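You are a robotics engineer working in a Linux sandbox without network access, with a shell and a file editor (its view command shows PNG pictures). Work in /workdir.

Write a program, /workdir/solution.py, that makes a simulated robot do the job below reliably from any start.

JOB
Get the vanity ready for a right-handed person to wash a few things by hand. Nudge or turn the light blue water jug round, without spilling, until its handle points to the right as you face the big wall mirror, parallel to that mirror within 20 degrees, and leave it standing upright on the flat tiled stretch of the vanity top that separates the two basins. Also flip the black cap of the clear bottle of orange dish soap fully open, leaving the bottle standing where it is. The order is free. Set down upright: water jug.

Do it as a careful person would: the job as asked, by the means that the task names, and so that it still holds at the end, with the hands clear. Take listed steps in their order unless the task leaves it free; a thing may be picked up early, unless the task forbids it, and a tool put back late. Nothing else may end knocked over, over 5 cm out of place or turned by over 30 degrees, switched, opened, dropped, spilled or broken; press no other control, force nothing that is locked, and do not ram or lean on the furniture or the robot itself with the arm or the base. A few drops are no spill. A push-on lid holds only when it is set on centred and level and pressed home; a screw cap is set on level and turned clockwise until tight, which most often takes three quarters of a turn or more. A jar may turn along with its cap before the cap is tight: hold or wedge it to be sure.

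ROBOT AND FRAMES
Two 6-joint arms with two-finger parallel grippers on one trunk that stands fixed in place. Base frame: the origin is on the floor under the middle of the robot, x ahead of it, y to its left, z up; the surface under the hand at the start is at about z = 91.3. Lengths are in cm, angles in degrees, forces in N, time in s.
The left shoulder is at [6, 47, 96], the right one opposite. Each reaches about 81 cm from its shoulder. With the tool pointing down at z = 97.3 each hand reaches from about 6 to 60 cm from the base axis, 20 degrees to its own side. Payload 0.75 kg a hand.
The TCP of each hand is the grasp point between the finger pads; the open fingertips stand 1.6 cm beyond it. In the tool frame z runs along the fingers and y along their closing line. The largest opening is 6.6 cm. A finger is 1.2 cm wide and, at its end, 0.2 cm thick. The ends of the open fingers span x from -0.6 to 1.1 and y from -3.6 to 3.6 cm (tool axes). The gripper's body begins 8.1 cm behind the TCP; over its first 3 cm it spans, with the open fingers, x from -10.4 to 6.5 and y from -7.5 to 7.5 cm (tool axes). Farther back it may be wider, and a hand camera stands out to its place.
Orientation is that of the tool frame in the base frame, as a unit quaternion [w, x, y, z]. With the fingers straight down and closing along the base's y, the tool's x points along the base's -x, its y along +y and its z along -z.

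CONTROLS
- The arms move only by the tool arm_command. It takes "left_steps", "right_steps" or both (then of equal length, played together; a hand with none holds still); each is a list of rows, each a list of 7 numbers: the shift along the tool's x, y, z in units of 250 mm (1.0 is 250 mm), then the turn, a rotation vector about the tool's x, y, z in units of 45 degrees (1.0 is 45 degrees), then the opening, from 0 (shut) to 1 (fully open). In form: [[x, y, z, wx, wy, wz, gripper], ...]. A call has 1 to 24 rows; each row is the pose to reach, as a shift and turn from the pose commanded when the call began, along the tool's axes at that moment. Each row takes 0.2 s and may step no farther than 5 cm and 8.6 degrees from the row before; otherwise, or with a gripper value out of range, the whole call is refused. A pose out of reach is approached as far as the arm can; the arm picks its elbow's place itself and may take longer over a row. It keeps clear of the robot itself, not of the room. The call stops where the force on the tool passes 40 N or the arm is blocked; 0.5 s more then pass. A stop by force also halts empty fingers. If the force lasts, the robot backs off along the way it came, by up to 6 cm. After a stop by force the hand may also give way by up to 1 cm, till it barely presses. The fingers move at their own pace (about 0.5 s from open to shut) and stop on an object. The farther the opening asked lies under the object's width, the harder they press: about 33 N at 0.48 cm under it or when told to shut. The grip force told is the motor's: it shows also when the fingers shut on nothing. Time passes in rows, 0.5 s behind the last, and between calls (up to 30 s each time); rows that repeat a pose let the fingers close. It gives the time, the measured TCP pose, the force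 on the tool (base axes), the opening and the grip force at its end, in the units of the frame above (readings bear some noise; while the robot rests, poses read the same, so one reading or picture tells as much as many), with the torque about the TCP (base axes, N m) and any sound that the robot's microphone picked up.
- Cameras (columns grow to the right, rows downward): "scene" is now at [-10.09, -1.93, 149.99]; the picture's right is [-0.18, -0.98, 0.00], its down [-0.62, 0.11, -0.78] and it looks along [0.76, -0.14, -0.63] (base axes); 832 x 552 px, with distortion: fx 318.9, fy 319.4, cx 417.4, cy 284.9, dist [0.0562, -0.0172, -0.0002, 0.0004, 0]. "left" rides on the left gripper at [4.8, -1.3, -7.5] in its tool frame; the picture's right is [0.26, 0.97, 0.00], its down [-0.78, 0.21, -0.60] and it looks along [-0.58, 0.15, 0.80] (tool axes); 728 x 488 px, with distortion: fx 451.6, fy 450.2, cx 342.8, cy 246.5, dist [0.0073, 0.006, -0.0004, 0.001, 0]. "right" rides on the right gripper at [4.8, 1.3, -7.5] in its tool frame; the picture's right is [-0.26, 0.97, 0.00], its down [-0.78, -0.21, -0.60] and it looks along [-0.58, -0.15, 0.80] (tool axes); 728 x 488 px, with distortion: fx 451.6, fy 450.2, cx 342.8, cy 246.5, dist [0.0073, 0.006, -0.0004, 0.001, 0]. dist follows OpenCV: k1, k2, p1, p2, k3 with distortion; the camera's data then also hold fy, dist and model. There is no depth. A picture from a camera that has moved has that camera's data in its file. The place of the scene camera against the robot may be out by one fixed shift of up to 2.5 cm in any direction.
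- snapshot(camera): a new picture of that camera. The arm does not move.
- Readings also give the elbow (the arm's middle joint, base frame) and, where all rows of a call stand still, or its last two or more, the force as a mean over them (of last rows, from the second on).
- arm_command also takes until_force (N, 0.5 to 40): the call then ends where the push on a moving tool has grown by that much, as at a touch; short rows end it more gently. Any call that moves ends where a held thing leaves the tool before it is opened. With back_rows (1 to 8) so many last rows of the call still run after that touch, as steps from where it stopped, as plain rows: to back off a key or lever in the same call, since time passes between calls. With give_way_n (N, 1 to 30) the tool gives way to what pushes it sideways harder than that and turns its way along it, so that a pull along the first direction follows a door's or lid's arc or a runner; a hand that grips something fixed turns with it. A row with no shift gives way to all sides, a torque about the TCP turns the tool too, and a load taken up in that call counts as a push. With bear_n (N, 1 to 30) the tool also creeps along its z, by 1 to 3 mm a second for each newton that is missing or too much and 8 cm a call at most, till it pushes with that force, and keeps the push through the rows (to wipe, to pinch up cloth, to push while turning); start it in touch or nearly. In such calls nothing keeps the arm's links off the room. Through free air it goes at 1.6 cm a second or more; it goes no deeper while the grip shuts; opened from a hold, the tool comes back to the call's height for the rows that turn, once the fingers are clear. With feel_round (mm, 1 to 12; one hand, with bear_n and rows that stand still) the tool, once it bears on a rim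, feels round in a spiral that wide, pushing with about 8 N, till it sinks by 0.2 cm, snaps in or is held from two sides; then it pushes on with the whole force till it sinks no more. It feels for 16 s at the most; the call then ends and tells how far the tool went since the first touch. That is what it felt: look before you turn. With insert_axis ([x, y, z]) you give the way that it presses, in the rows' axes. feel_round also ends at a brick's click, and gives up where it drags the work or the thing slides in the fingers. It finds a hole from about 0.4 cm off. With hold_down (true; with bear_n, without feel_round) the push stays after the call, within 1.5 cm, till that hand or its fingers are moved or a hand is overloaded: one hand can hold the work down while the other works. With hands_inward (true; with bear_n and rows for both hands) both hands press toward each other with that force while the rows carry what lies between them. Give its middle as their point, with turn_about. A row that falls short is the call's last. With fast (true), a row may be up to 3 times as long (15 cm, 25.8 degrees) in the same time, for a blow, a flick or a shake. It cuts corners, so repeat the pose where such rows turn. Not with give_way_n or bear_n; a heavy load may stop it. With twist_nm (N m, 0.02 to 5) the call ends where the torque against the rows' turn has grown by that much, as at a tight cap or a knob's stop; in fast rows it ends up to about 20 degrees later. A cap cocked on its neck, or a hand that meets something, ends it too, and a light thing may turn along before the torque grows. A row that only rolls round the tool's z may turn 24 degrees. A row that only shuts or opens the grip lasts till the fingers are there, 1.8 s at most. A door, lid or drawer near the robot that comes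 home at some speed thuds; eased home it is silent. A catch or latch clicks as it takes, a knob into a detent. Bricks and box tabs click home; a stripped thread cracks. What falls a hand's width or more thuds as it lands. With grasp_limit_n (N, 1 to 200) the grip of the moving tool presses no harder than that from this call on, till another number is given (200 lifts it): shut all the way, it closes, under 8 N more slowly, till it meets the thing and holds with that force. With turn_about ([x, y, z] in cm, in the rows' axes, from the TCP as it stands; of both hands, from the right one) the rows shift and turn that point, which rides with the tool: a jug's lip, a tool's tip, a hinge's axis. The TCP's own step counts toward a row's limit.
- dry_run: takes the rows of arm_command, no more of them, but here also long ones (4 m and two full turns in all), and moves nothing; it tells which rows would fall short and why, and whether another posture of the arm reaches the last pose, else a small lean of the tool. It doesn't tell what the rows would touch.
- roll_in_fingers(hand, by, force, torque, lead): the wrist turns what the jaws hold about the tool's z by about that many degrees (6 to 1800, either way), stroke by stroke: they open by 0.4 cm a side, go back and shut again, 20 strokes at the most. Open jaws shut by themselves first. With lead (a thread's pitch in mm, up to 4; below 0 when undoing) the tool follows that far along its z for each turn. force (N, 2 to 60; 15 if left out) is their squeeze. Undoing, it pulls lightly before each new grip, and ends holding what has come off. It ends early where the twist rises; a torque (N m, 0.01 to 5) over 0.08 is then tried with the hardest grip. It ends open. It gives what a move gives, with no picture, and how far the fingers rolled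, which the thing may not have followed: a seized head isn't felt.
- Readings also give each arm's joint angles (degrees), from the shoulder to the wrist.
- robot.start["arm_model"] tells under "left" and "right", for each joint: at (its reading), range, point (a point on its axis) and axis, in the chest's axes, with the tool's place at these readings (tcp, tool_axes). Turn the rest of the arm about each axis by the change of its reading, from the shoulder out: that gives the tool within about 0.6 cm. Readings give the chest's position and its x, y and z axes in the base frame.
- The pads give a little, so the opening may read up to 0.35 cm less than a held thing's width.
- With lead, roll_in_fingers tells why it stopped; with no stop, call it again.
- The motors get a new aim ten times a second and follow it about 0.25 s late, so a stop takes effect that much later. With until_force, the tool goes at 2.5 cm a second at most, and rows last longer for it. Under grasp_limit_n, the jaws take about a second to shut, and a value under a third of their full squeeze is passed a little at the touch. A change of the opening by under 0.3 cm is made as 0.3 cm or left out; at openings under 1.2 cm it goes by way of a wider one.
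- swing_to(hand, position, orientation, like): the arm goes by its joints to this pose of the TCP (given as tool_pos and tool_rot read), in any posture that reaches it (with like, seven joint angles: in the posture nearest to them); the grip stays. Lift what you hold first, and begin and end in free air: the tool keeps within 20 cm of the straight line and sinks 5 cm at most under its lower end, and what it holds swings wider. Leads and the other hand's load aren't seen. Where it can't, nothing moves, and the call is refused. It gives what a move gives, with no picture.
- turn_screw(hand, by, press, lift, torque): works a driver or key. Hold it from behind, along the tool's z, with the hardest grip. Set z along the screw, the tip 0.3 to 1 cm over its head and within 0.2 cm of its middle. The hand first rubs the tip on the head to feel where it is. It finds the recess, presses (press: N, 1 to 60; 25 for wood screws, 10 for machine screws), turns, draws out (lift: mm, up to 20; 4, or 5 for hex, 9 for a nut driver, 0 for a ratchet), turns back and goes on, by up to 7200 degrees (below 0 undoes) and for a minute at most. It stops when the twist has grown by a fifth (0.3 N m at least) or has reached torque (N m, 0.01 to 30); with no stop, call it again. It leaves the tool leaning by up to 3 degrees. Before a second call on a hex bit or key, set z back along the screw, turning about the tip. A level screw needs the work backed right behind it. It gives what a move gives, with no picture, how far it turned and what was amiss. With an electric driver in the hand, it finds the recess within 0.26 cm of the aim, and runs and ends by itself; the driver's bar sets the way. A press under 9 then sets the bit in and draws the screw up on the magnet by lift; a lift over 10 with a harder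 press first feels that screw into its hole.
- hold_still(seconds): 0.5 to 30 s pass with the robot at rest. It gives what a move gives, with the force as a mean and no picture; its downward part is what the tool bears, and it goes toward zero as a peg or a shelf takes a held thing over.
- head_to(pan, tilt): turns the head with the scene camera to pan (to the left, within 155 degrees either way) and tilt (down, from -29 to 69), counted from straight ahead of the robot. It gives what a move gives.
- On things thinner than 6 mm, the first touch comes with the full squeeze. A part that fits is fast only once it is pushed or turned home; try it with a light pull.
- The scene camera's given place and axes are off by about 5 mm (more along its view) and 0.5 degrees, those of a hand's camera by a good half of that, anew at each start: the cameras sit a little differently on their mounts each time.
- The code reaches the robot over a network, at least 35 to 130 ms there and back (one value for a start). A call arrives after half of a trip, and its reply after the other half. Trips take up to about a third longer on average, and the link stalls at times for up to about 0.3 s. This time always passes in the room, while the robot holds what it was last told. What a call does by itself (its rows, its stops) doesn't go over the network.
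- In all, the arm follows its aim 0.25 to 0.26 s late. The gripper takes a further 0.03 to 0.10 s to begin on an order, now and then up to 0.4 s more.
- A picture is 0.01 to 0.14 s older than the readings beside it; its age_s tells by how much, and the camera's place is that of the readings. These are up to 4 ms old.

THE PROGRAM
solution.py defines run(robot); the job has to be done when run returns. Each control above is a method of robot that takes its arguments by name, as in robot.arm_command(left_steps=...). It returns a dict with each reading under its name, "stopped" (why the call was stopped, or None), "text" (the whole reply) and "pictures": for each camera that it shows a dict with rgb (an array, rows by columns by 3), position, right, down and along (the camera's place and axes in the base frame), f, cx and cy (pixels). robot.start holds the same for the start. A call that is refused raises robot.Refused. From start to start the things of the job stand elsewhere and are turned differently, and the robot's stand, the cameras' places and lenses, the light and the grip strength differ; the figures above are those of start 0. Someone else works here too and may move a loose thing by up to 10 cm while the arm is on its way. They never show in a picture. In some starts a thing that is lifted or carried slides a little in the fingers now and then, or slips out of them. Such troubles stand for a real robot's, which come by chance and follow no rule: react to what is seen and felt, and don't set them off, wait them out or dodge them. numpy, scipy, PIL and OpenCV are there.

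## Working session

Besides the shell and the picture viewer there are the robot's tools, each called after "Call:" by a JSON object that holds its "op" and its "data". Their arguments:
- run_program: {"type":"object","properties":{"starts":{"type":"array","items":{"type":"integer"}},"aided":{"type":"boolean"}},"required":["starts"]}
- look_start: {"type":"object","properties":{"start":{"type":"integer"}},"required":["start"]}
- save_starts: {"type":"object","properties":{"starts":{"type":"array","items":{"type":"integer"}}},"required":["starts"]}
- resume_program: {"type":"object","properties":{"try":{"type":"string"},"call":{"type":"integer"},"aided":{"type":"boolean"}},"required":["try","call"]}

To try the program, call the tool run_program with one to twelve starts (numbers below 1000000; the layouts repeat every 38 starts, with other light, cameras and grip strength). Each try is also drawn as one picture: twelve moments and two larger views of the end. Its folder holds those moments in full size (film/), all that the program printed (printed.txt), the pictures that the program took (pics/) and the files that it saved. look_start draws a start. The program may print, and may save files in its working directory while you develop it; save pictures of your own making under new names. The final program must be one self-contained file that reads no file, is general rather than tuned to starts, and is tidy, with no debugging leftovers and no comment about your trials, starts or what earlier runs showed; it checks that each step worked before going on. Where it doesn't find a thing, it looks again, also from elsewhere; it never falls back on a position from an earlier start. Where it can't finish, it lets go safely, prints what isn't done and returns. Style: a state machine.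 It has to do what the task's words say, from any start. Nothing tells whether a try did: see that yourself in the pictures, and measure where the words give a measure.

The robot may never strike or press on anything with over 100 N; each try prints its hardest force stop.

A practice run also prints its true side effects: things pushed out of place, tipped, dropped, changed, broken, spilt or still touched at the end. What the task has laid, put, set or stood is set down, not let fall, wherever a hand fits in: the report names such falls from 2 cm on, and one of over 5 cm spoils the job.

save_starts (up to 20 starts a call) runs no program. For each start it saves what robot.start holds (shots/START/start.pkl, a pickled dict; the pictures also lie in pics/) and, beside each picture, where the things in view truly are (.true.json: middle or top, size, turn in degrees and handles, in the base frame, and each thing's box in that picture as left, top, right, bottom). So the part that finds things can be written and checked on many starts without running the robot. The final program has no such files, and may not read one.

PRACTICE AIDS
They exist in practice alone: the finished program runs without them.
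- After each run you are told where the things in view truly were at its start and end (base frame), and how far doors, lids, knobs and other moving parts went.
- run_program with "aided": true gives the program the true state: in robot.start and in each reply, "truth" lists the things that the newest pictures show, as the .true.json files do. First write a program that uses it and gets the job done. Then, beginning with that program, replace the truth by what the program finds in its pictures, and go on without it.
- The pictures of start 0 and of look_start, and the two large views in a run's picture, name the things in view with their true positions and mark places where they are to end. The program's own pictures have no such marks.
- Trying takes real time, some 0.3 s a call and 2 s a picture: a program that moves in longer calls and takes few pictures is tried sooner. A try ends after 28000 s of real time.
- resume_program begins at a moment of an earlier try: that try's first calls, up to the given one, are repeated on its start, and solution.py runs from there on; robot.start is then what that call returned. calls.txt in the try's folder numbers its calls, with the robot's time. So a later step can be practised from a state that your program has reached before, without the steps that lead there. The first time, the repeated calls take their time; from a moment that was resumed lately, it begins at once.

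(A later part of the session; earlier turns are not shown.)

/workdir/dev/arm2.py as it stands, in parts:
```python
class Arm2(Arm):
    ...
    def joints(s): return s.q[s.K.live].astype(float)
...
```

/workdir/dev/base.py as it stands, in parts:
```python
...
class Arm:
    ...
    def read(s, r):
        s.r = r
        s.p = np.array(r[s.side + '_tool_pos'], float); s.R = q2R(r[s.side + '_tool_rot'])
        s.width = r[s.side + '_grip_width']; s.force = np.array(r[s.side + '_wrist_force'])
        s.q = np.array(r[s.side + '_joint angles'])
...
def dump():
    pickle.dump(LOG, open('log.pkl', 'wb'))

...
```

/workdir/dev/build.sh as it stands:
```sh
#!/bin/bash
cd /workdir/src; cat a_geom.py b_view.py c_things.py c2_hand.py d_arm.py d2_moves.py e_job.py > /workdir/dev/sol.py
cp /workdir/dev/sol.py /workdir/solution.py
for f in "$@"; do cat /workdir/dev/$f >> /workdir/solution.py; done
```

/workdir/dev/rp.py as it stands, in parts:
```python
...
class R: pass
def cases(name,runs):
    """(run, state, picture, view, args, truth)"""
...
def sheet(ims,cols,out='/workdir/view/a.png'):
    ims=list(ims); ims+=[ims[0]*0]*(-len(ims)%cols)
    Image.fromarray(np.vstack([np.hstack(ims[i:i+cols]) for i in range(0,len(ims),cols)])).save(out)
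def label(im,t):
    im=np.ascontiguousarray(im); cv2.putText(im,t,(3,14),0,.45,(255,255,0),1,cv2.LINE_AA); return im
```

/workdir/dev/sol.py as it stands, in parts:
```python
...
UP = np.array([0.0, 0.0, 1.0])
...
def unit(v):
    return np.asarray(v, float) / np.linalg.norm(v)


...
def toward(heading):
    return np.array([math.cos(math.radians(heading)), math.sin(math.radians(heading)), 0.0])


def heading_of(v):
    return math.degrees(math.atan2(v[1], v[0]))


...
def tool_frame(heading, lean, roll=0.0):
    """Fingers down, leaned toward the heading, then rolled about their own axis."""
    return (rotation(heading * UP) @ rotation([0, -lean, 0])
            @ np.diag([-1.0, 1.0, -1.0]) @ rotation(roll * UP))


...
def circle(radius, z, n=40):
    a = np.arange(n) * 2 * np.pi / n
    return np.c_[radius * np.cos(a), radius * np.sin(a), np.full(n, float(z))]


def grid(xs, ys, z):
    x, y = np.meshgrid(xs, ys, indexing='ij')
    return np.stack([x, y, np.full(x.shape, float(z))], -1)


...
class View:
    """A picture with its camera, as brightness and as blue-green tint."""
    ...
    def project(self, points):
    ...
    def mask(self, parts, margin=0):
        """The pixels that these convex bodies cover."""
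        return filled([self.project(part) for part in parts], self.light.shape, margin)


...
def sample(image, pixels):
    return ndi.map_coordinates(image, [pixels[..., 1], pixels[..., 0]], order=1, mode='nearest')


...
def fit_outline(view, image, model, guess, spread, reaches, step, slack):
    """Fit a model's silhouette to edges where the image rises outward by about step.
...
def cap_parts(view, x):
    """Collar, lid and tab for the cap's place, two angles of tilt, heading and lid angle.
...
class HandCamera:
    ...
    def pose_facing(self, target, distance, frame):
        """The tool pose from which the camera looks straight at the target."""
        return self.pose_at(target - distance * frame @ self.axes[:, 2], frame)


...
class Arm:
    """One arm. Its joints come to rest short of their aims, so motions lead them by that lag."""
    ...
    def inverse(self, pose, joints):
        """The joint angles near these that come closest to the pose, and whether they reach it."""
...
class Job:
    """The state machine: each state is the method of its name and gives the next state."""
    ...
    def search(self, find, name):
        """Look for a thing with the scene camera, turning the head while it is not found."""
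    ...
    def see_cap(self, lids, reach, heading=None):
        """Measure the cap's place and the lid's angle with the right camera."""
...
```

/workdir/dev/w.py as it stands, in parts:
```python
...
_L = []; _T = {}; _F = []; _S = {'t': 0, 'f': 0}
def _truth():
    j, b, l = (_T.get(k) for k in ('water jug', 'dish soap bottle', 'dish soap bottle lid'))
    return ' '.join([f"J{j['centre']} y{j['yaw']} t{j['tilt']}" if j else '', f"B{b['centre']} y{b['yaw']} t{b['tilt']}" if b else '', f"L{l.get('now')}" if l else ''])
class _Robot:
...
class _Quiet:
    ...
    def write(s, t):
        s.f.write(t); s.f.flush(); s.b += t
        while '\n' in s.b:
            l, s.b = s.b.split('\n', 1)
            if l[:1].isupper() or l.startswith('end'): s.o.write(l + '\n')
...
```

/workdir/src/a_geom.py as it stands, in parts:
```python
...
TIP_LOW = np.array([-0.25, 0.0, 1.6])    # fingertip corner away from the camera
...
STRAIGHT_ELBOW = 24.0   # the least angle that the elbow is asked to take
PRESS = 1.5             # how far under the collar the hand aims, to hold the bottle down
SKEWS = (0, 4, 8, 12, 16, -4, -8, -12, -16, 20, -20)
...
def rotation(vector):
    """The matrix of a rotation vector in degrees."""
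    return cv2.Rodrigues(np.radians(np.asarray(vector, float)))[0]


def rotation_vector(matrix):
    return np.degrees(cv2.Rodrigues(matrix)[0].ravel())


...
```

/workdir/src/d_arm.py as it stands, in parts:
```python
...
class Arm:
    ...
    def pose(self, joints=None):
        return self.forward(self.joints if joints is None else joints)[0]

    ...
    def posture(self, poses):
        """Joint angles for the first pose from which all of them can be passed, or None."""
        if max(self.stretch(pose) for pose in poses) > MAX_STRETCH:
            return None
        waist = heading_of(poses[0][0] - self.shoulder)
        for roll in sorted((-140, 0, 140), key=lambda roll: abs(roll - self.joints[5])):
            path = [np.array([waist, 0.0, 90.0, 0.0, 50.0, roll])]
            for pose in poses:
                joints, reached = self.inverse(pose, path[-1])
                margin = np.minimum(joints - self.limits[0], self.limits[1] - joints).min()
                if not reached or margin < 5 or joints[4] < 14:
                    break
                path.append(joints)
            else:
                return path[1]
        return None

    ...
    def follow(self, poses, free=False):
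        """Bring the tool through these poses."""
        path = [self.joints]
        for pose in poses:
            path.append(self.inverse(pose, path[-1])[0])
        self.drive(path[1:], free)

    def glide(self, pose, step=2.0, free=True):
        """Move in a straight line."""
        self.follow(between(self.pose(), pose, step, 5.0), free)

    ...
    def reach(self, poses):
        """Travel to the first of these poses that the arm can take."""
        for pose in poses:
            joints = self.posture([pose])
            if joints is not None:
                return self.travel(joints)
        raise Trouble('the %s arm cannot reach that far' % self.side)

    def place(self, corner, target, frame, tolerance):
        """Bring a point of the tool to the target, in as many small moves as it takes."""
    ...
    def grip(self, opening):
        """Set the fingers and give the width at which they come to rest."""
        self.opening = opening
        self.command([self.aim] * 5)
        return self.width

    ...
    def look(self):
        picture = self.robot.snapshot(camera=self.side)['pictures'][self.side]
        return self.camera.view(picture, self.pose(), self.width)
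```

```bash
cd /workdir/dev; cat > t13.py <<'E'
from rp import *
r=R(); r.start=pickle.load(open('/workdir/shots/0/start.pkl','rb')); A=Arm(r,'right'); print(A.limits)
for cap in ([57.8,-21.2],[57.8,-26.2],[57.8,-36.2],[62.8,-26.2],[62.8,-36.2],[52,-30],[68,-20]):
    cap=np.array([*cap,110.3]); print(cap,'out %.0f'%heading_of(cap-A.shoulder))
    for skew in (-10,0,10,20):
        F=tool_frame(28+skew,88,90); P=cap-1.05*toward(28+skew)+.3*UP-F@[0.275,-1.7,1.6]
        s=''
        for j0 in ([20,0,90,90,30,0],[20,0,90,-90,30,0],[20,0,90,0,-30,-90]):
            j,ok=A.inverse((P,F),np.array(j0,float)); s+=f' {j.round()} {ok}'
        print('   ',skew,s)
E
python3 t13.py
```

```text
[[-175. -104.   24. -175. -105. -175.]
 [ 175.   70.  178.  175.  126.  175.]]
[ 57.8 -21.2 110.3] out 26
    -10  [  32.    4.  113.  175.   29. -116.] False [  32.    5.  110. -147.   26.  175.] False [ 31.   5. 110.  32. -26.  61.] True
    0  [ 25.   4. 111. 172.  23. -83.] True [ 25.   4. 111.  -8. -23.  97.] True [  25.    4.  110.   -9.  -22. -175.] False
    10  [ 19.   5. 109. 137.  29. -52.] True [ 19.   5. 109. 137.  29. -52.] True [  19.    5.  109.  -43.  -29. -175.] False
    20  [ 13.   9. 105. 117.  40. -35.] True [ 13.   9. 105. 117.  40. -35.] True [  13.    8.  104.  -63.  -39. -175.] False
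[ 57.8 -26.2 110.3] out 22
    -10  [  24.    1.  116.  175.   25. -103.] False [  24.    1.  115. -164.   24.  175.] False [ 24.   1. 115.  15. -24.  77.] True
    0  [ 17.   1. 115. 154.  26. -67.] True [ 17.   1. 115. 154.  26. -67.] True [  17.    1.  114.  -26.  -25. -175.] False
    10  [ 11.   3. 112. 127.  35. -44.] True [ 11.   3. 112. 127.  35. -44.] True [  11.    3.  112.  -53.  -34. -175.] False
    20  [  6.   7. 106. 112.  46. -31.] True [  6.   7. 106. 112.  46. -31.] True [   6.    7.  106.  -69.  -46. -175.] False
[ 57.8 -36.2 110.3] out 12
    -10  [  7.  -4. 121. 154.  27. -67.] True [  7.  -4. 121. -26. -27. 113.] True [  7.  -4. 121. -26. -27. 113.] True
    0  [ -0.  -2. 118. 127.  36. -44.] True [ -0.  -2. 118. 127.  36. -44.] True [  -0.   -2.  118.  -53.  -36. -175.] False
    10  [ -6.   2. 113. 112.  48. -33.] True [ -6.   2. 113. 112.  48. -33.] True [  -6.    2.  113.  -68.  -48. -175.] False
    20  [ -9.   8. 106. 102.  60. -26.] True [ -9.   8. 106. 102.  60. -26.] True [  -9.    8.  106.  -78.  -60. -175.] False
[ 62.8 -26.2 110.3] out 20
    -10  [ 21.   9. 105. 175.  22. -97.] False [ 21.   8. 105.   8. -21.  83.] True [ 21.   8. 105.   8. -21.  83.] True
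    0  [ 15.   9. 104. 147.  24. -60.] True [ 15.   9. 104. 147.  24. -60.] True [  15.    9.  103.  -34.  -24. -175.] False
    10  [ 10.  12. 100. 122.  34. -38.] True [ 10.  12. 100. 122.  34. -38.] True [  10.   12.  100.  -59.  -34. -175.] False
    20  [  5.  16.  94. 108.  45. -26.] True [  5.  16.  94. 108.  45. -26.] True [   5.   16.   94.  -72.  -45. -175.] False
[ 62.8 -36.2 110.3] out 11
    -10  [  6.   4. 110. 150.  25. -63.] True [  6.   4. 110. -30. -25. 117.] True [  6.   4. 110. -30. -25. 117.] True
    0  [ -0.   7. 107. 124.  35. -41.] True [ -0.   7. 107. 124.  35. -41.] True [  -0.    7.  107.  -56.  -35. -175.] False
    10  [ -5.  11. 101. 110.  46. -29.] True [ -5.  11. 101. 110.  46. -29.] True [  -5.   11.  101.  -71.  -46. -175.] False
    20  [ -8.  16.  93. 100.  58. -22.] True [ -8.  16.  93. 100.  58. -22.] True [  -8.   16.   93.  -80.  -58. -175.] False
[ 52.  -30.  110.3] out 20
    -10  [ 22. -12. 129. 175.  25. -97.] False [  21.  -12.  128. -174.   24.  175.] False [ 22. -12. 129.   8. -25.  82.] True
    0  [ 13. -11. 128. 148.  29. -62.] True [ 13. -11. 128. 148.  29. -62.] True [  13.  -11.  128.  -33.  -28. -175.] False
    10  [  6.  -8. 125. 123.  40. -42.] True [  6.  -8. 125. 123.  40. -42.] True [   6.   -8.  125.  -57.  -39. -175.] False
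    20  [  0.  -3. 120. 110.  52. -32.] True [  0.  -3. 120. 110.  52. -32.] True [   0.   -3.  120.  -71.  -52. -175.] False
[ 68.  -20.  110.3] out 24
    -10  [  26.   21.   87.  175.   18. -114.] False [  26.   21.   85. -150.   17.  175.] False [ 26.  21.  86.  28. -17.  63.] True
    0  [ 21.  21.  86. 154.  16. -65.] True [ 21.  21.  86. 154.  16. -65.] True [  21.   21.   85.  -28.  -16. -175.] False
    10  [ 16.  23.  82. 120.  26. -34.] True [ 16.  23.  82. 120.  26. -34.] True [  16.   23.   82.  -60.  -25. -175.] False
    20  [ 12.  27.  76. 105.  37. -20.] True [ 12.  27.  76. 105.  37. -20.] True [  12.   27.   76.  -76.  -37. -175.] False
```

```bash
cd /workdir; python3 - <<'E'
p='/workdir/src/d_arm.py'; s=open(p).read()
s=s.replace("""        for roll in sorted((-140, 0, 140), key=lambda roll: abs(roll - self.joints[5])):
            path = [np.array([waist, 0.0, 90.0, 0.0, 50.0, roll])]
""","""        for wrist in sorted(WRIST_SEEDS, key=lambda wrist: np.abs(wrist - self.joints[3:]).sum()):
            path = [np.array([waist, 0.0, 90.0, *wrist])]
""")
open(p,'w').write(s)
p='/workdir/src/a_geom.py'; s=open(p).read()
s=s.replace("PRESS = 1.5 ","WRIST_SEEDS = np.array([[0, 50, -140], [0, 50, 0], [0, 50, 140], [110, 35, -30]])\nPRESS = 1.5 ")
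open(p,'w').write(s)
E
cat > dev/x2.py <<'E'

# ---- experiment: twist a flat fingertip under the tab
def lid(): return _T['dish soap bottle lid']['now']
def run(robot):
    R=_Robot(robot); J=Job(R); J.part=J.parts[1]; arm=J.right
    for t in robot.start['truth']: _T[t['name']]=t
    try:
        _,J.cap=J.search(find_bottle,'b'); J.hinge=28; skew=5; W=3.2
        outward=heading_of(J.cap-arm.shoulder)
        arm.reach(arm.camera.pose_facing(J.cap,18,tool_frame(outward+15,lean,180)) for lean in (58,66,74))
        J.see_cap((0,),7)
        F=tool_frame(J.hinge+skew,89,90); a=toward(J.hinge+skew); b=np.cross(UP,a)
        E=np.array([TIP_LOW[0],-W/2-.2,1.6]); side=1.3*math.sin(math.radians(skew))-.62
        def pt(al,z): return J.cap+al*a+side*b+z*UP
        def st(tag):
            p,f=arm.pose(); d=p+f@E-J.cap
            print('S',tag,'a %.2f b %.2f z %.2f'%(d@a,d@b-side,d[2]),'w',arm.width,'turn',rotation_vector(F.T@f).round(),_truth()[-46:],_L[-1][2].get('right_wrist_force') if isinstance(_L[-1][2],dict) else '')
        arm.reach([(pt(-5,2.5)-F@E,F)]); J.see_cap((0,),3.5); st('far')
        arm.grip(W)
        arm.place(E,pt(-2.8,.4),F,.3); J.see_cap((0,),2); st('near')
        arm.place(E,pt(-2.1,.4),F,.12); J.see_cap((0,),1.5); st('nearer')
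        arm.glide((pt(-.7,.4)-F@E,F),step=.3); st('in'); arm.look()
        arm.glide((pt(-.7,-.4)-F@E,F),step=.1,free=False); st('down'); arm.look()
        for t0,t1 in ((0,20),(20,35),(35,50),(50,70)):
            arm.follow([(pt(-.7,-.4)-f@E,f) for f in (F@rotation(t*UP) for t in np.arange(t0+5,t1+1,5))]); st('twist %d'%t1)
        arm.look()
        arm.follow([(pt(-.7,.2)-f@E,f) for f in (F@rotation(t*UP) for t in np.arange(65,-1,-5))]); st('back'); arm.look()
    finally:
        print('RESULT',lid()); _pk.dump(_L,open('log.pkl','wb'))
E
bash dev/build.sh w.py x2.py
```

```text
(no output)
```

Call:
{"op": "run_program", "data": {"starts": [32], "aided": true}}

```text
start 32: the program ran to its end; ended at 40 s after 25 calls; force stops 0; side effects: none; picture: runs/020_start32/film.png
truly, at the start (base frame, cm): water jug middle [51.2, 11.0, 98.3], turned 126.0 degrees; dish soap bottle lid middle [57.7, -31.2, 110.7], turned to -0.0 degrees (shut 0.0, open 150.0); grey cleaning cloth middle [32.9, 33.7, 92.6], its own corners [[22.5, 25.3, 86.7], [47.0, 28.9, 93.3], [46.7, 36.8, 89.5], [21.3, 41.4, 87.4]], 36% lying open; dish soap bottle middle [57.8, -31.2, 100.8], turned -62.0 degrees; window side drain stopper middle [48.5, 51.5, 80.1], slid to 0.0 (shut 0.0, open 0.8); doorway side drain stopper middle [48.5, -63.0, 80.1], slid to 0.0 (shut 0.0, open 0.8); window side cold tap middle [68.8, 42.4, 95.9], turned to 0.0 degrees (shut 0.0, open 80.0); doorway side hot tap middle [68.8, -52.1, 95.9], turned to 0.0 degrees (shut 0.0, open 80.0); orange cleaning cloth middle [42.7, -10.1, 94.5], its own corners [[39.4, -23.4, 91.6], [54.2, -11.1, 91.6], [48.4, -1.1, 91.6], [29.4, -5.0, 91.6]], 57% lying open
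truly, at the end (base frame, cm): water jug middle [51.2, 11.0, 98.3], turned 126.0 degrees; dish soap bottle lid middle [59.7, -30.2, 111.3], turned to 120.1 degrees (shut 0.0, open 150.0); dish soap bottle middle [57.8, -31.2, 100.8], turned -63.0 degrees; grey cleaning cloth middle [32.9, 33.7, 92.6], its own corners [[22.5, 25.3, 86.7], [47.0, 28.9, 93.3], [46.7, 36.8, 89.5], [21.3, 41.4, 87.4]], 36% lying open; orange cleaning cloth middle [42.7, -10.1, 94.5], its own corners [[39.4, -23.4, 91.6], [54.2, -11.1, 91.6], [48.4, -1.1, 91.6], [29.4, -5.0, 91.6]], 57% lying open; window side drain stopper middle [48.5, 51.5, 80.1], slid to 0.0 (shut 0.0, open 0.8); window side cold tap middle [68.8, 42.4, 95.9], turned to 0.0 degrees (shut 0.0, open 80.0); doorway side drain stopper middle [48.5, -63.0, 80.1], slid to 0.0 (shut 0.0, open 0.8)
truly, parts that move: dish soap bottle lid turns from 0 (shut) to 150 (open) degrees: -0 at the start, -0 to 120.1 on the way, 120.1 at the end; window side drain stopper slides from 0 (shut) to 8 (open) mm: 0 at the start, 0 to 0 on the way, 0 at the end; doorway side drain stopper slides from 0 (shut) to 8 (open) mm: 0 at the start, 0 to 0 on the way, 0 at the end; window side cold tap turns from 0 (shut) to 80 (open) degrees: 0 at the start, 0 to 0 on the way, 0 at the end; doorway side hot tap turns from 0 (shut) to 80 (open) degrees: 0 at the start, 0 to 0 on the way, 0 at the end; doorway side drain lift rod slides from 0 (shut) to 24 (open) mm: -0 at the start, -0 to -0 on the way, -0 at the end; doorway side cold tap turns from 0 (shut) to 80 (open) degrees: 0 at the start, 0 to 0 on the way, 0 at the end
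S far a -5.28 b -1.04 z 2.93 w 6.61 turn [-0. -0. -0.] 126.0 t0 B[57.8, -31.2, 100.8] y-62.0 t0 L-0.0 
S near a -2.99 b -0.05 z 0.38 w 3.2 turn [ 0. -1.  0.] 126.0 t0 B[57.8, -31.2, 100.8] y-62.0 t0 L-0.0 
S nearer a -2.17 b -0.03 z 0.29 w 3.2 turn [-0.  0. -0.] 126.0 t0 B[57.8, -31.2, 100.8] y-62.0 t0 L-0.0 
S in a -0.62 b -0.03 z 0.35 w 3.2 turn [ 0.  0. -0.] y126.0 t0 B[58.0, -31.1, 100.8] y-62.0 t1 L0.0 [-13.7, -4.3, -1.3]
S down a -0.70 b 0.10 z 0.17 w 3.13 turn [-1.  0. -0.] 126.0 t0 B[57.9, -31.0, 100.8] y-62.0 t1 L-0.0 [1.2, 0.8, 8.5]
S twist 20 a -0.75 b -0.12 z 0.14 w 3.15 turn [-1.  0. 19.] y126.0 t0 B[58.0, -31.2, 100.9] y-63.0 t1 L0.6 [-10.0, -0.3, 3.0]
S twist 35 a -0.69 b 0.03 z 0.19 w 3.17 turn [-1.  1. 35.] 26.0 t0 B[57.9, -31.1, 100.8] y-63.0 t1 L120.1 [-12.7, -0.4, 0.6]
S twist 50 a -0.76 b 0.09 z 0.16 w 3.15 turn [-1.  0. 50.] 26.0 t0 B[57.9, -31.1, 100.8] y-63.0 t1 L120.1 [1.4, 1.3, 10.6]
S twist 70 a -0.81 b 0.01 z 0.20 w 3.17 turn [-1.  1. 70.] 26.0 t0 B[57.9, -31.1, 100.8] y-63.0 t1 L120.1 [-5.3, 0.5, 8.3]
S back a -0.73 b -0.05 z 0.29 w 3.19 turn [-0. -0.  0.] 26.0 t0 B[57.8, -31.2, 100.8] y-63.0 t0 L120.1 [14.1, 0.3, -0.1]
RESULT 120.1
```

```bash
cd /workdir; cat runs/020_start32/full.txt | grep -v "^S"; cd dev; cat > pics.py <<'E'
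from rp import *
L=pickle.load(open(glob.glob(f'/workdir/runs/{sys.argv[1]}*/log.pkl')[0],'rb')); ims=[]
for st,n,rep in L:
    if n=='snapshot' and 'right' in rep['pictures']: ims.append(label((255*(rep['pictures']['right']['rgb']/255.)**.6).astype('uint8')[::1,::1],str(len(ims))))
    if n=='find_cap' and rep[2]:
        v=View(dict(position=rep[0],right=rep[1][:,0],down=rep[1][:,1],along=rep[1][:,2],**{k:pic[k] for k in('f','fy','cx','cy','dist','rgb')}))
        for part in cap_parts(v,max(rep[2],key=lambda f:(f[1]-.35)*f[2])[0]): cv2.polylines(ims[-1],[cv2.convexHull((v.project(part)*16).astype('int32'))],True,(255,0,0),1,cv2.LINE_AA,4)
    if n=='snapshot': (cam,pic),=rep['pictures'].items()
sel=eval(sys.argv[2]) if len(sys.argv)>2 else range(len(ims))
sheet([ims[i] for i in sel],3 if len(sel)>4 else 2)
E
python3 pics.py 020 "[1,2,3,5,6,7]"
```

```text
   find_bottle [ 57.5 -28.  110.3]
   find_cap [ 57.38 -30.8  109.7    0.88   0.25  27.78   0.  ] share 1.00 | J[51.2, 11.0, 98.3] y126.0 t0 B[57.8, -31.2, 100.8] y-62.0 t0 L-0.0
   find_cap [ 56.92 -29.8  109.44   1.59   3.01  29.06  -0.06] share 1.00 | J[51.2, 11.0, 98.3] y126.0 t0 B[57.8, -31.2, 100.8] y-62.0 t0 L-0.0
   grip 3.2 -> 3.2 at [ 51.84 -34.7  114.14]
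   place 1 moves, miss [ 0.01 -0.14  0.09] askew 1.0
   find_cap [ 57.06 -29.79 109.55   1.52   2.07  28.17  -5.07] share 0.88 | J[51.2, 11.0, 98.3] y126.0 t0 B[57.8, -31.2, 100.8] y-62.0 t0 L-0.0
   place 4 moves, miss [-0.01 -0.04 -0.11] askew 0.1
   find_cap [ 57.09 -29.77 109.56   1.37   2.02  27.74  -6.64] share 0.84 | J[51.2, 11.0, 98.3] y126.0 t0 B[57.8, -31.2, 100.8] y-62.0 t0 L-0.0
RESULT 120.1
```

View /workdir/view/a.png

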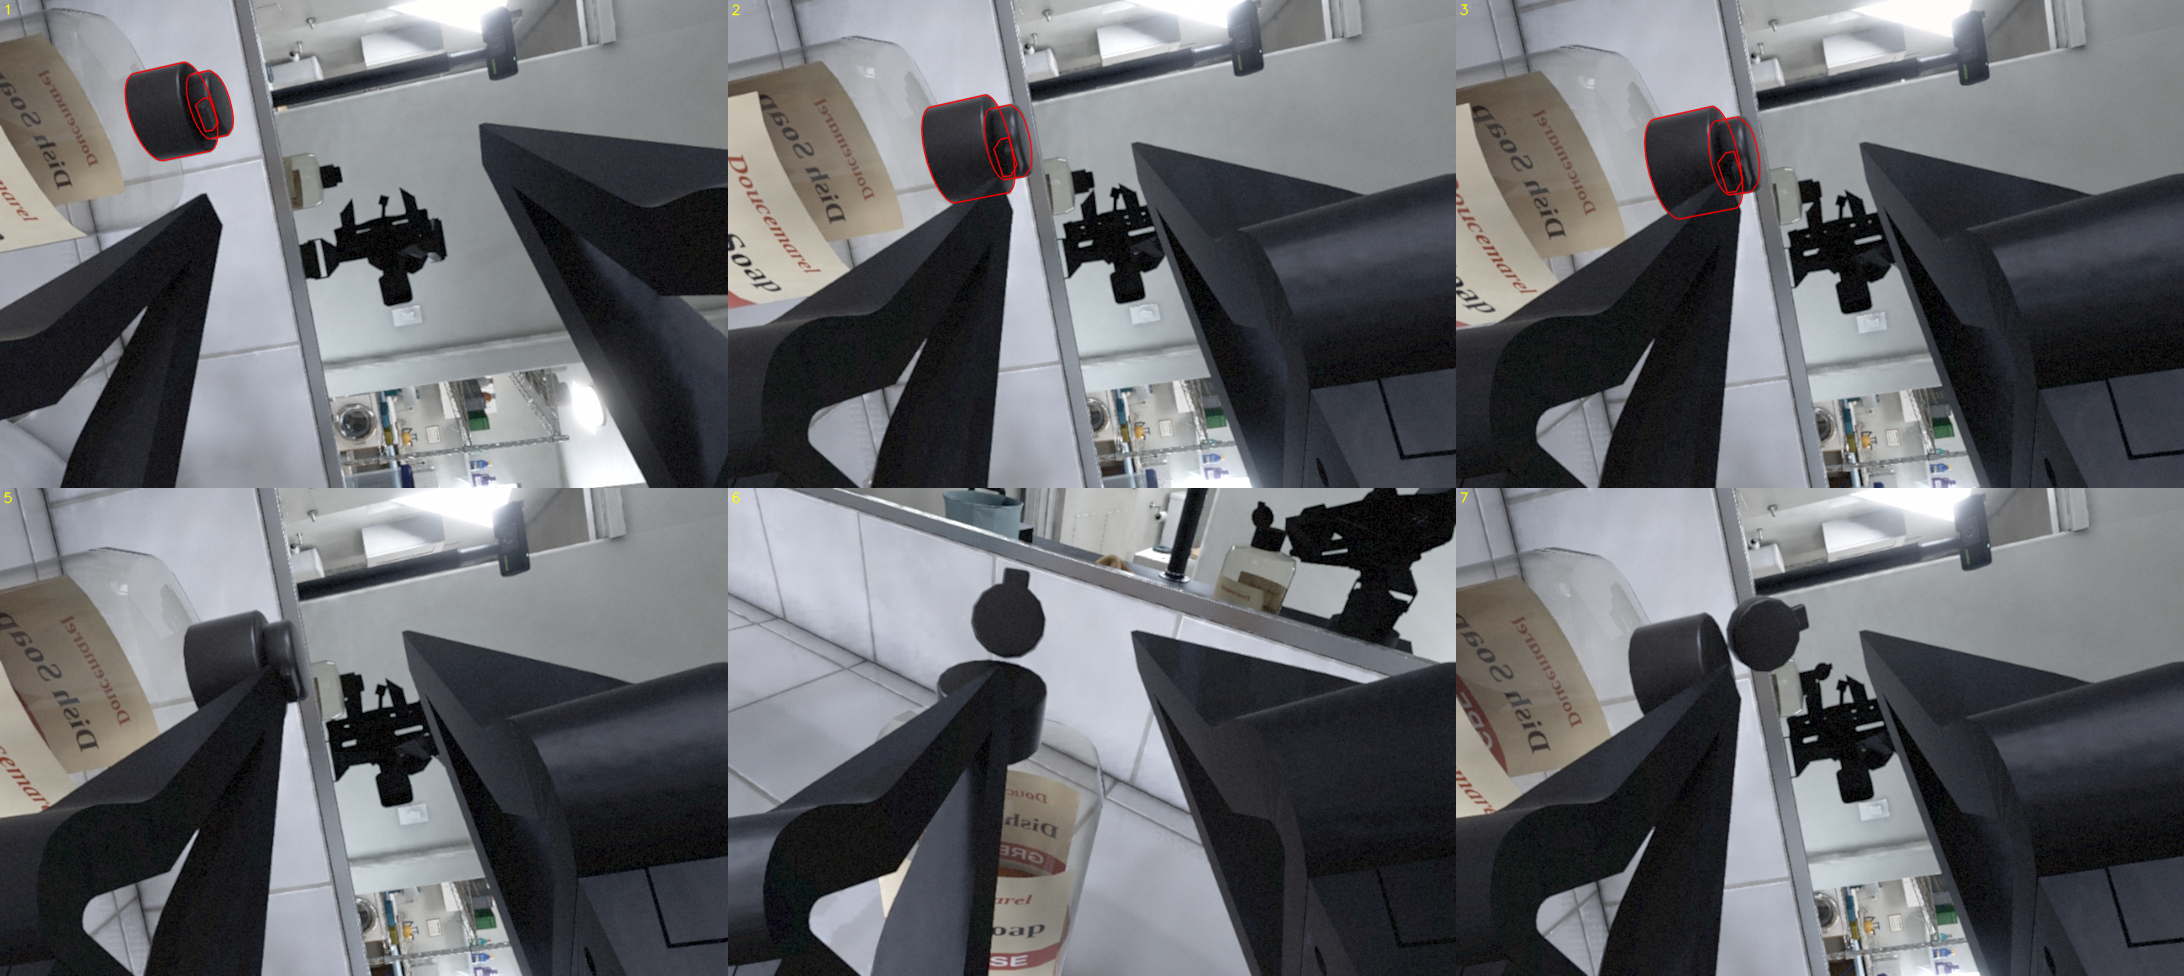

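```bash
cd /workdir/dev; cat > tv9.py <<'E'
from rp import *
C=[]
for run in ['016','017_start12','017_start23','017_start32','017_start37','019','020']:
    cs=list(cases('find_cap',[run])); c=cs[0]
    L=pickle.load(open(glob.glob(f'/workdir/runs/{run}*/log.pkl')[0],'rb')); fits=[r[2] for s,n,r in L if n=='find_cap']
    for i,(c,f) in enumerate(zip(cs,fits)):
        if (i==0 or c[1]=='find_bottle' and i<6) and f: C.append((c[0],i,c[3],c[4],f[-1][0],c[6]['dish soap bottle']['yaw']+90))
pickle.dump(C,open('/tmp/first.pkl','wb')); print([(c[0],c[1]) for c in C])
ims=[]
for n,i,pic,v,x,h in C:
    if i%2: continue
    c=v.project(x[:3]).astype(int); im=(255*(pic['rgb']/255.)**.7).astype('uint8')
    ims.append(label(cv2.resize(np.pad(im,((200,200),(200,200),(0,0)))[c[1]+120:c[1]+360,c[0]+90:c[0]+330],None,fx=2,fy=2,interpolation=cv2.INTER_CUBIC),f'{n} {i}'))
sheet(ims[:12],4)
E
python3 tv9.py; python3 -c "
import json
for t in json.load(open('/workdir/shots/0/pics/000_scene.true.json'))['things']:
    if 'soap' in t['name']: print(t)"
```

```text
[('016_start0', 0), ('016_start0', 1), ('017_start12', 0), ('017_start12', 1), ('017_start12', 2), ('017_start12', 3), ('017_start12', 4), ('017_start12', 5), ('017_start23', 0), ('017_start23', 1), ('017_start32', 0), ('017_start32', 1), ('017_start37', 0), ('017_start37', 1), ('017_start37', 2), ('017_start37', 3), ('017_start37', 4), ('017_start37', 5), ('019_start0', 0), ('020_start32', 0)]
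{'name': 'dish soap bottle lid', 'centre': [57.7, -26.2, 110.7], 'handles': [[56.6, -26.9, 110.9]], 'moves': 'turns', 'axis': [-0.47, 0.88, 0.0], 'pivot': [58.9, -25.6, 110.4], 'now': -0.0, 'shut_open': [0.0, 150.0], 'box': [458, 225, 468, 233]}
{'name': 'dish soap bottle', 'centre': [57.8, -26.2, 100.8], 'size': [7.4, 4.8, 19.0], 'yaw': -62.0, 'tilt': 0, 'foot_top_z': [91.3, 110.3], 'box': [444, 229, 474, 296]}
```

View /workdir/view/a.png

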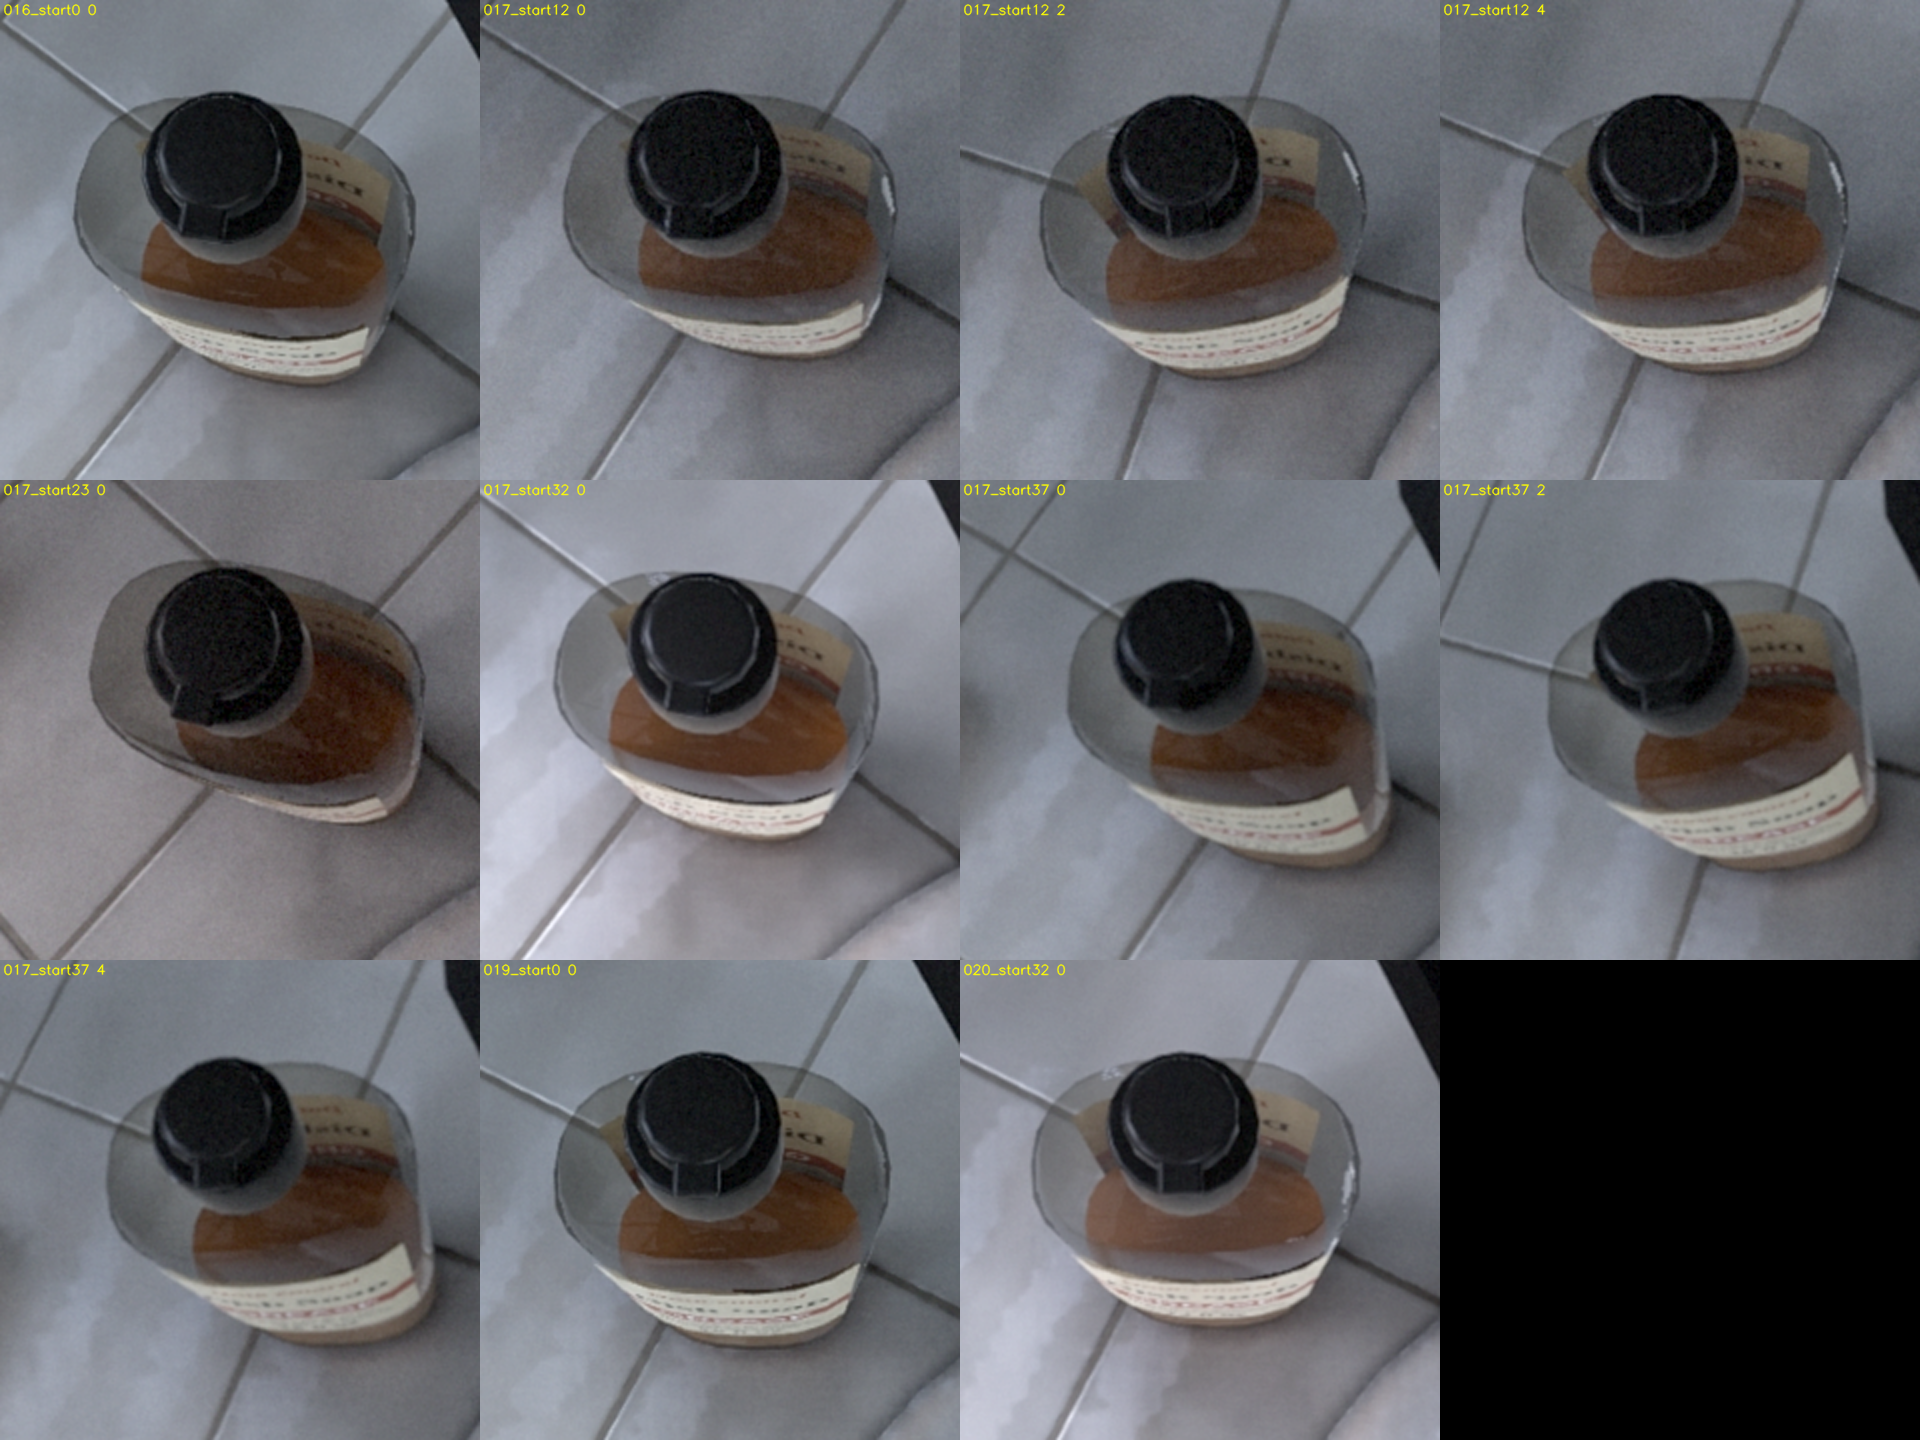

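```bash
cd /workdir/dev; cat > tv10.py <<'E'
from rp import *
C=pickle.load(open('/tmp/first.pkl','rb'))
def body(x,s):
    a,b,n,z1,k1,z2,k2=s
    c=circle(1,0,32)[:,:2]; c=c/(np.abs(c)**n).sum(1,keepdims=True)**(1/n)*[b,a]
    pts=np.vstack([np.c_[c*k,np.full(32,z)] for k,z in((.95,-18.9),(1,-18),(1,z1),(k1,z2))])
    return [pts@(rotation([x[3],x[4],0])@rotation(x[5]*UP)).T+x[:3]]
S=[]; ims=[]
for n,i,pic,v,x,h in C:
    if i%2: continue
    v.usable=v.usable*(1-v.mask(cap_parts(v,x),4))
    y,sh,ln=fit_outline(v,v.light,lambda y:body(y[:6],y[6:]),[*x[:5],h,3.7,2.4,2.5,-5,.85,-3.3,0],[.05,.05,.3,3,3,.2,.2,.2,.5,1,.1,1,1],(8,5,3,2,2),.1,1.2)
    print(n,i,y[3:],'%.2f'%sh); S.append(y[6:])
    c=v.project(x[:3]).astype(int); im=(255*(pic['rgb']/255.)**.7).astype('uint8')
    cv2.polylines(im,[cv2.convexHull((v.project(body(y[:6],y[6:])[0])*16).astype('int32'))],True,(255,0,0),1,cv2.LINE_AA,4)
    ims.append(label(cv2.resize(np.pad(im,((200,200),(200,200),(0,0)))[c[1]+120:c[1]+360,c[0]+90:c[0]+330],None,fx=1.5,fy=1.5,interpolation=cv2.INTER_CUBIC),f'{n} {i}'))
print(np.median(S,0)); sheet(ims[:12],4)
E
python3 tv10.py
```

```text
016_start0 0 [ 0.78 -2.43 27.9   3.75  2.54  2.34 -3.21  0.85 -3.3   0.  ] 0.74
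017_start12 0 [ 3.24  0.27 27.96  3.81  2.12  2.66 -4.25  0.85 -3.3   0.  ] 0.61
017_start12 2 [ 1.21  0.04 28.01  3.71  2.47  2.57 -3.49  0.85 -3.3   0.  ] 0.68
017_start12 4 [ 1.74  0.17 28.    3.79  2.29  2.33 -4.02  0.85 -3.3   0.  ] 0.53
017_start23 0 [ 3.57 -1.82 27.88  3.59  2.34  2.39 -2.98  0.85 -3.3   0.  ] 0.68
017_start32 0 [ 3.7   0.03 27.94  4.    2.5   2.57 -5.11  0.79 -2.31  0.  ] 0.93
017_start37 0 [-2.7  -0.23 27.94  3.94  2.01  2.31 -4.77  0.75 -1.83  0.  ] 0.57
017_start37 2 [ 0.83 -0.28 27.98  3.72  2.35  1.84 -5.07  0.85 -3.08  0.  ] 0.35
017_start37 4 [ 0.03  0.18 27.99  3.86  2.26  1.9  -5.36  0.86 -3.13  0.  ] 0.32
019_start0 0 [ 0.76 -1.55 27.98  3.75  2.25  2.36 -3.61  0.85 -3.3   0.  ] 0.58
020_start32 0 [ 2.71 -0.   27.89  3.82  2.59  2.32 -3.94  0.85 -3.3   0.  ] 0.60
[ 3.79  2.34  2.34 -4.02  0.85 -3.3   0.  ]
```

View /workdir/view/a.png

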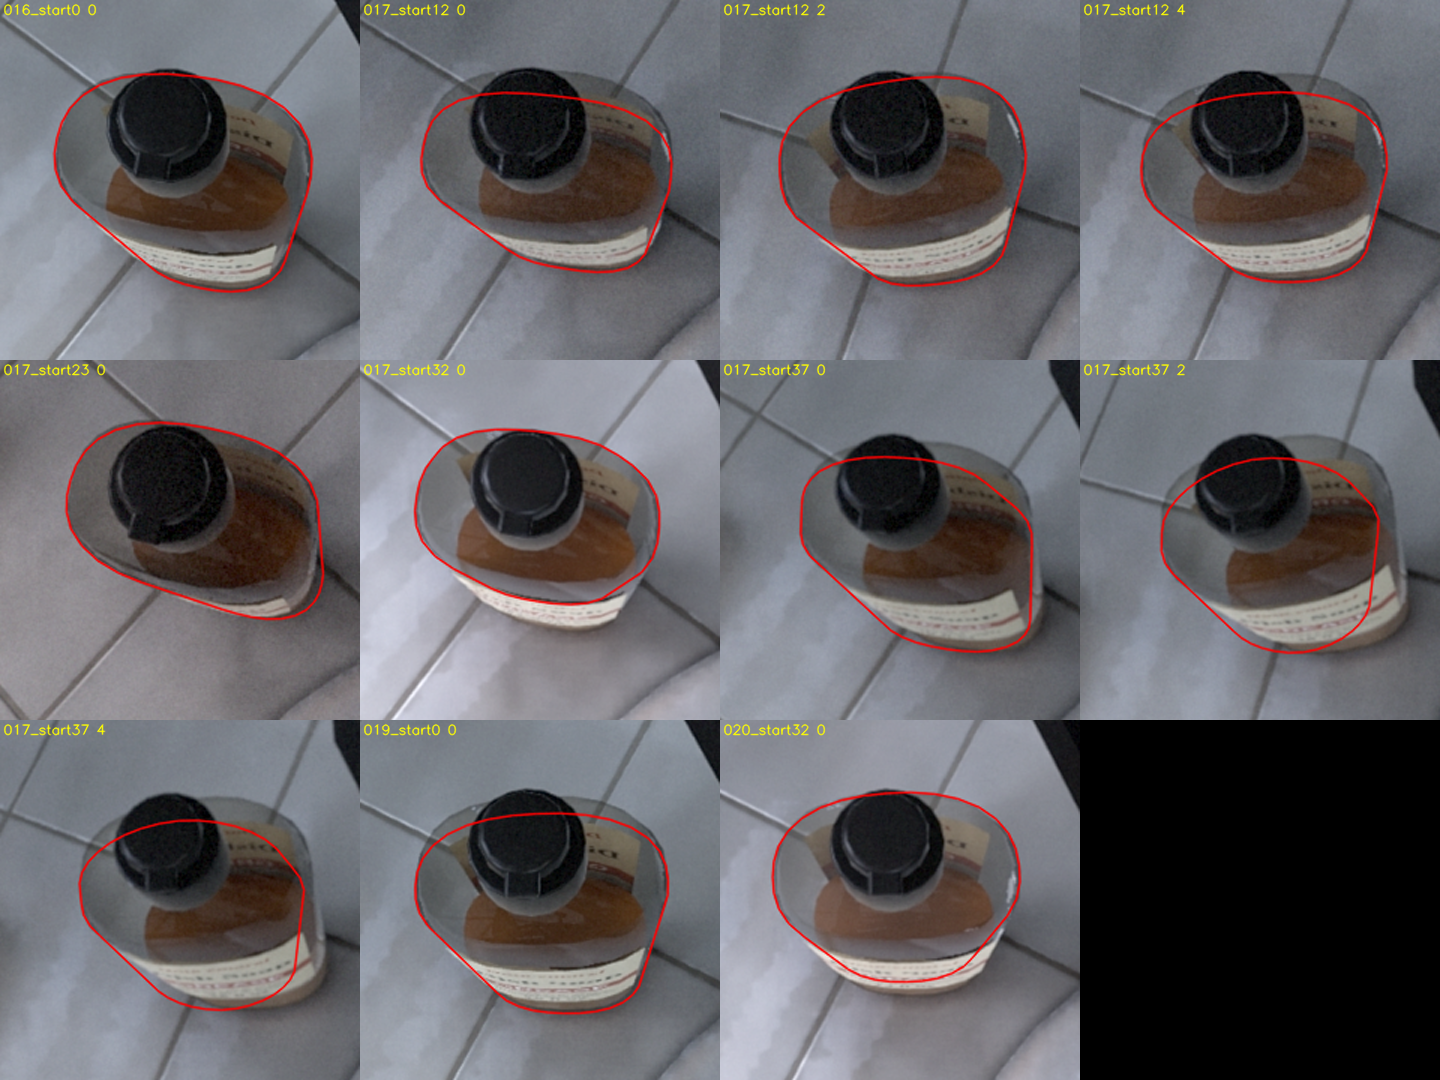

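```bash
cd /workdir/dev; cat > tv11.py <<'E'
from rp import *
C=[]
for run in ['016','017_start12','017_start23','017_start32','017_start37','019','020']:
    cs=list(cases('find_cap',[run]))
    L=pickle.load(open(glob.glob(f'/workdir/runs/{run}*/log.pkl')[0],'rb')); fits=[r[2] for s,n,r in L if n=='find_cap']
    for i,(c,f) in enumerate(zip(cs,fits)):
        if i<5 and f and c[6]['dish soap bottle lid']['now']<1: C.append((c[0],i,c[3],c[4],f[0][0],c[6]['dish soap bottle']['yaw']+90))
pickle.dump(C,open('/tmp/first.pkl','wb'))
ims=[]
for n,i,pic,v,x,h in C:
    P=x[:3]+grid(np.linspace(2.2,-2.2,220),np.linspace(2.2,-2.2,220),.66)@rotation(h*UP).T
    im=sample(v.light,v.project(P)); m=np.median(im[80:140,80:140]); im=np.clip((im-m)*300+80,0,255).astype('uint8')
    d=v.position-x[:3]
    ims.append(label(np.dstack([im]*3),f'{n[3:]} {i} e{np.degrees(np.arcsin(unit(d)[2])):.0f} d{np.linalg.norm(d):.0f}'))
sheet(ims,8)
E
python3 tv11.py
```

```text
(no output)
```

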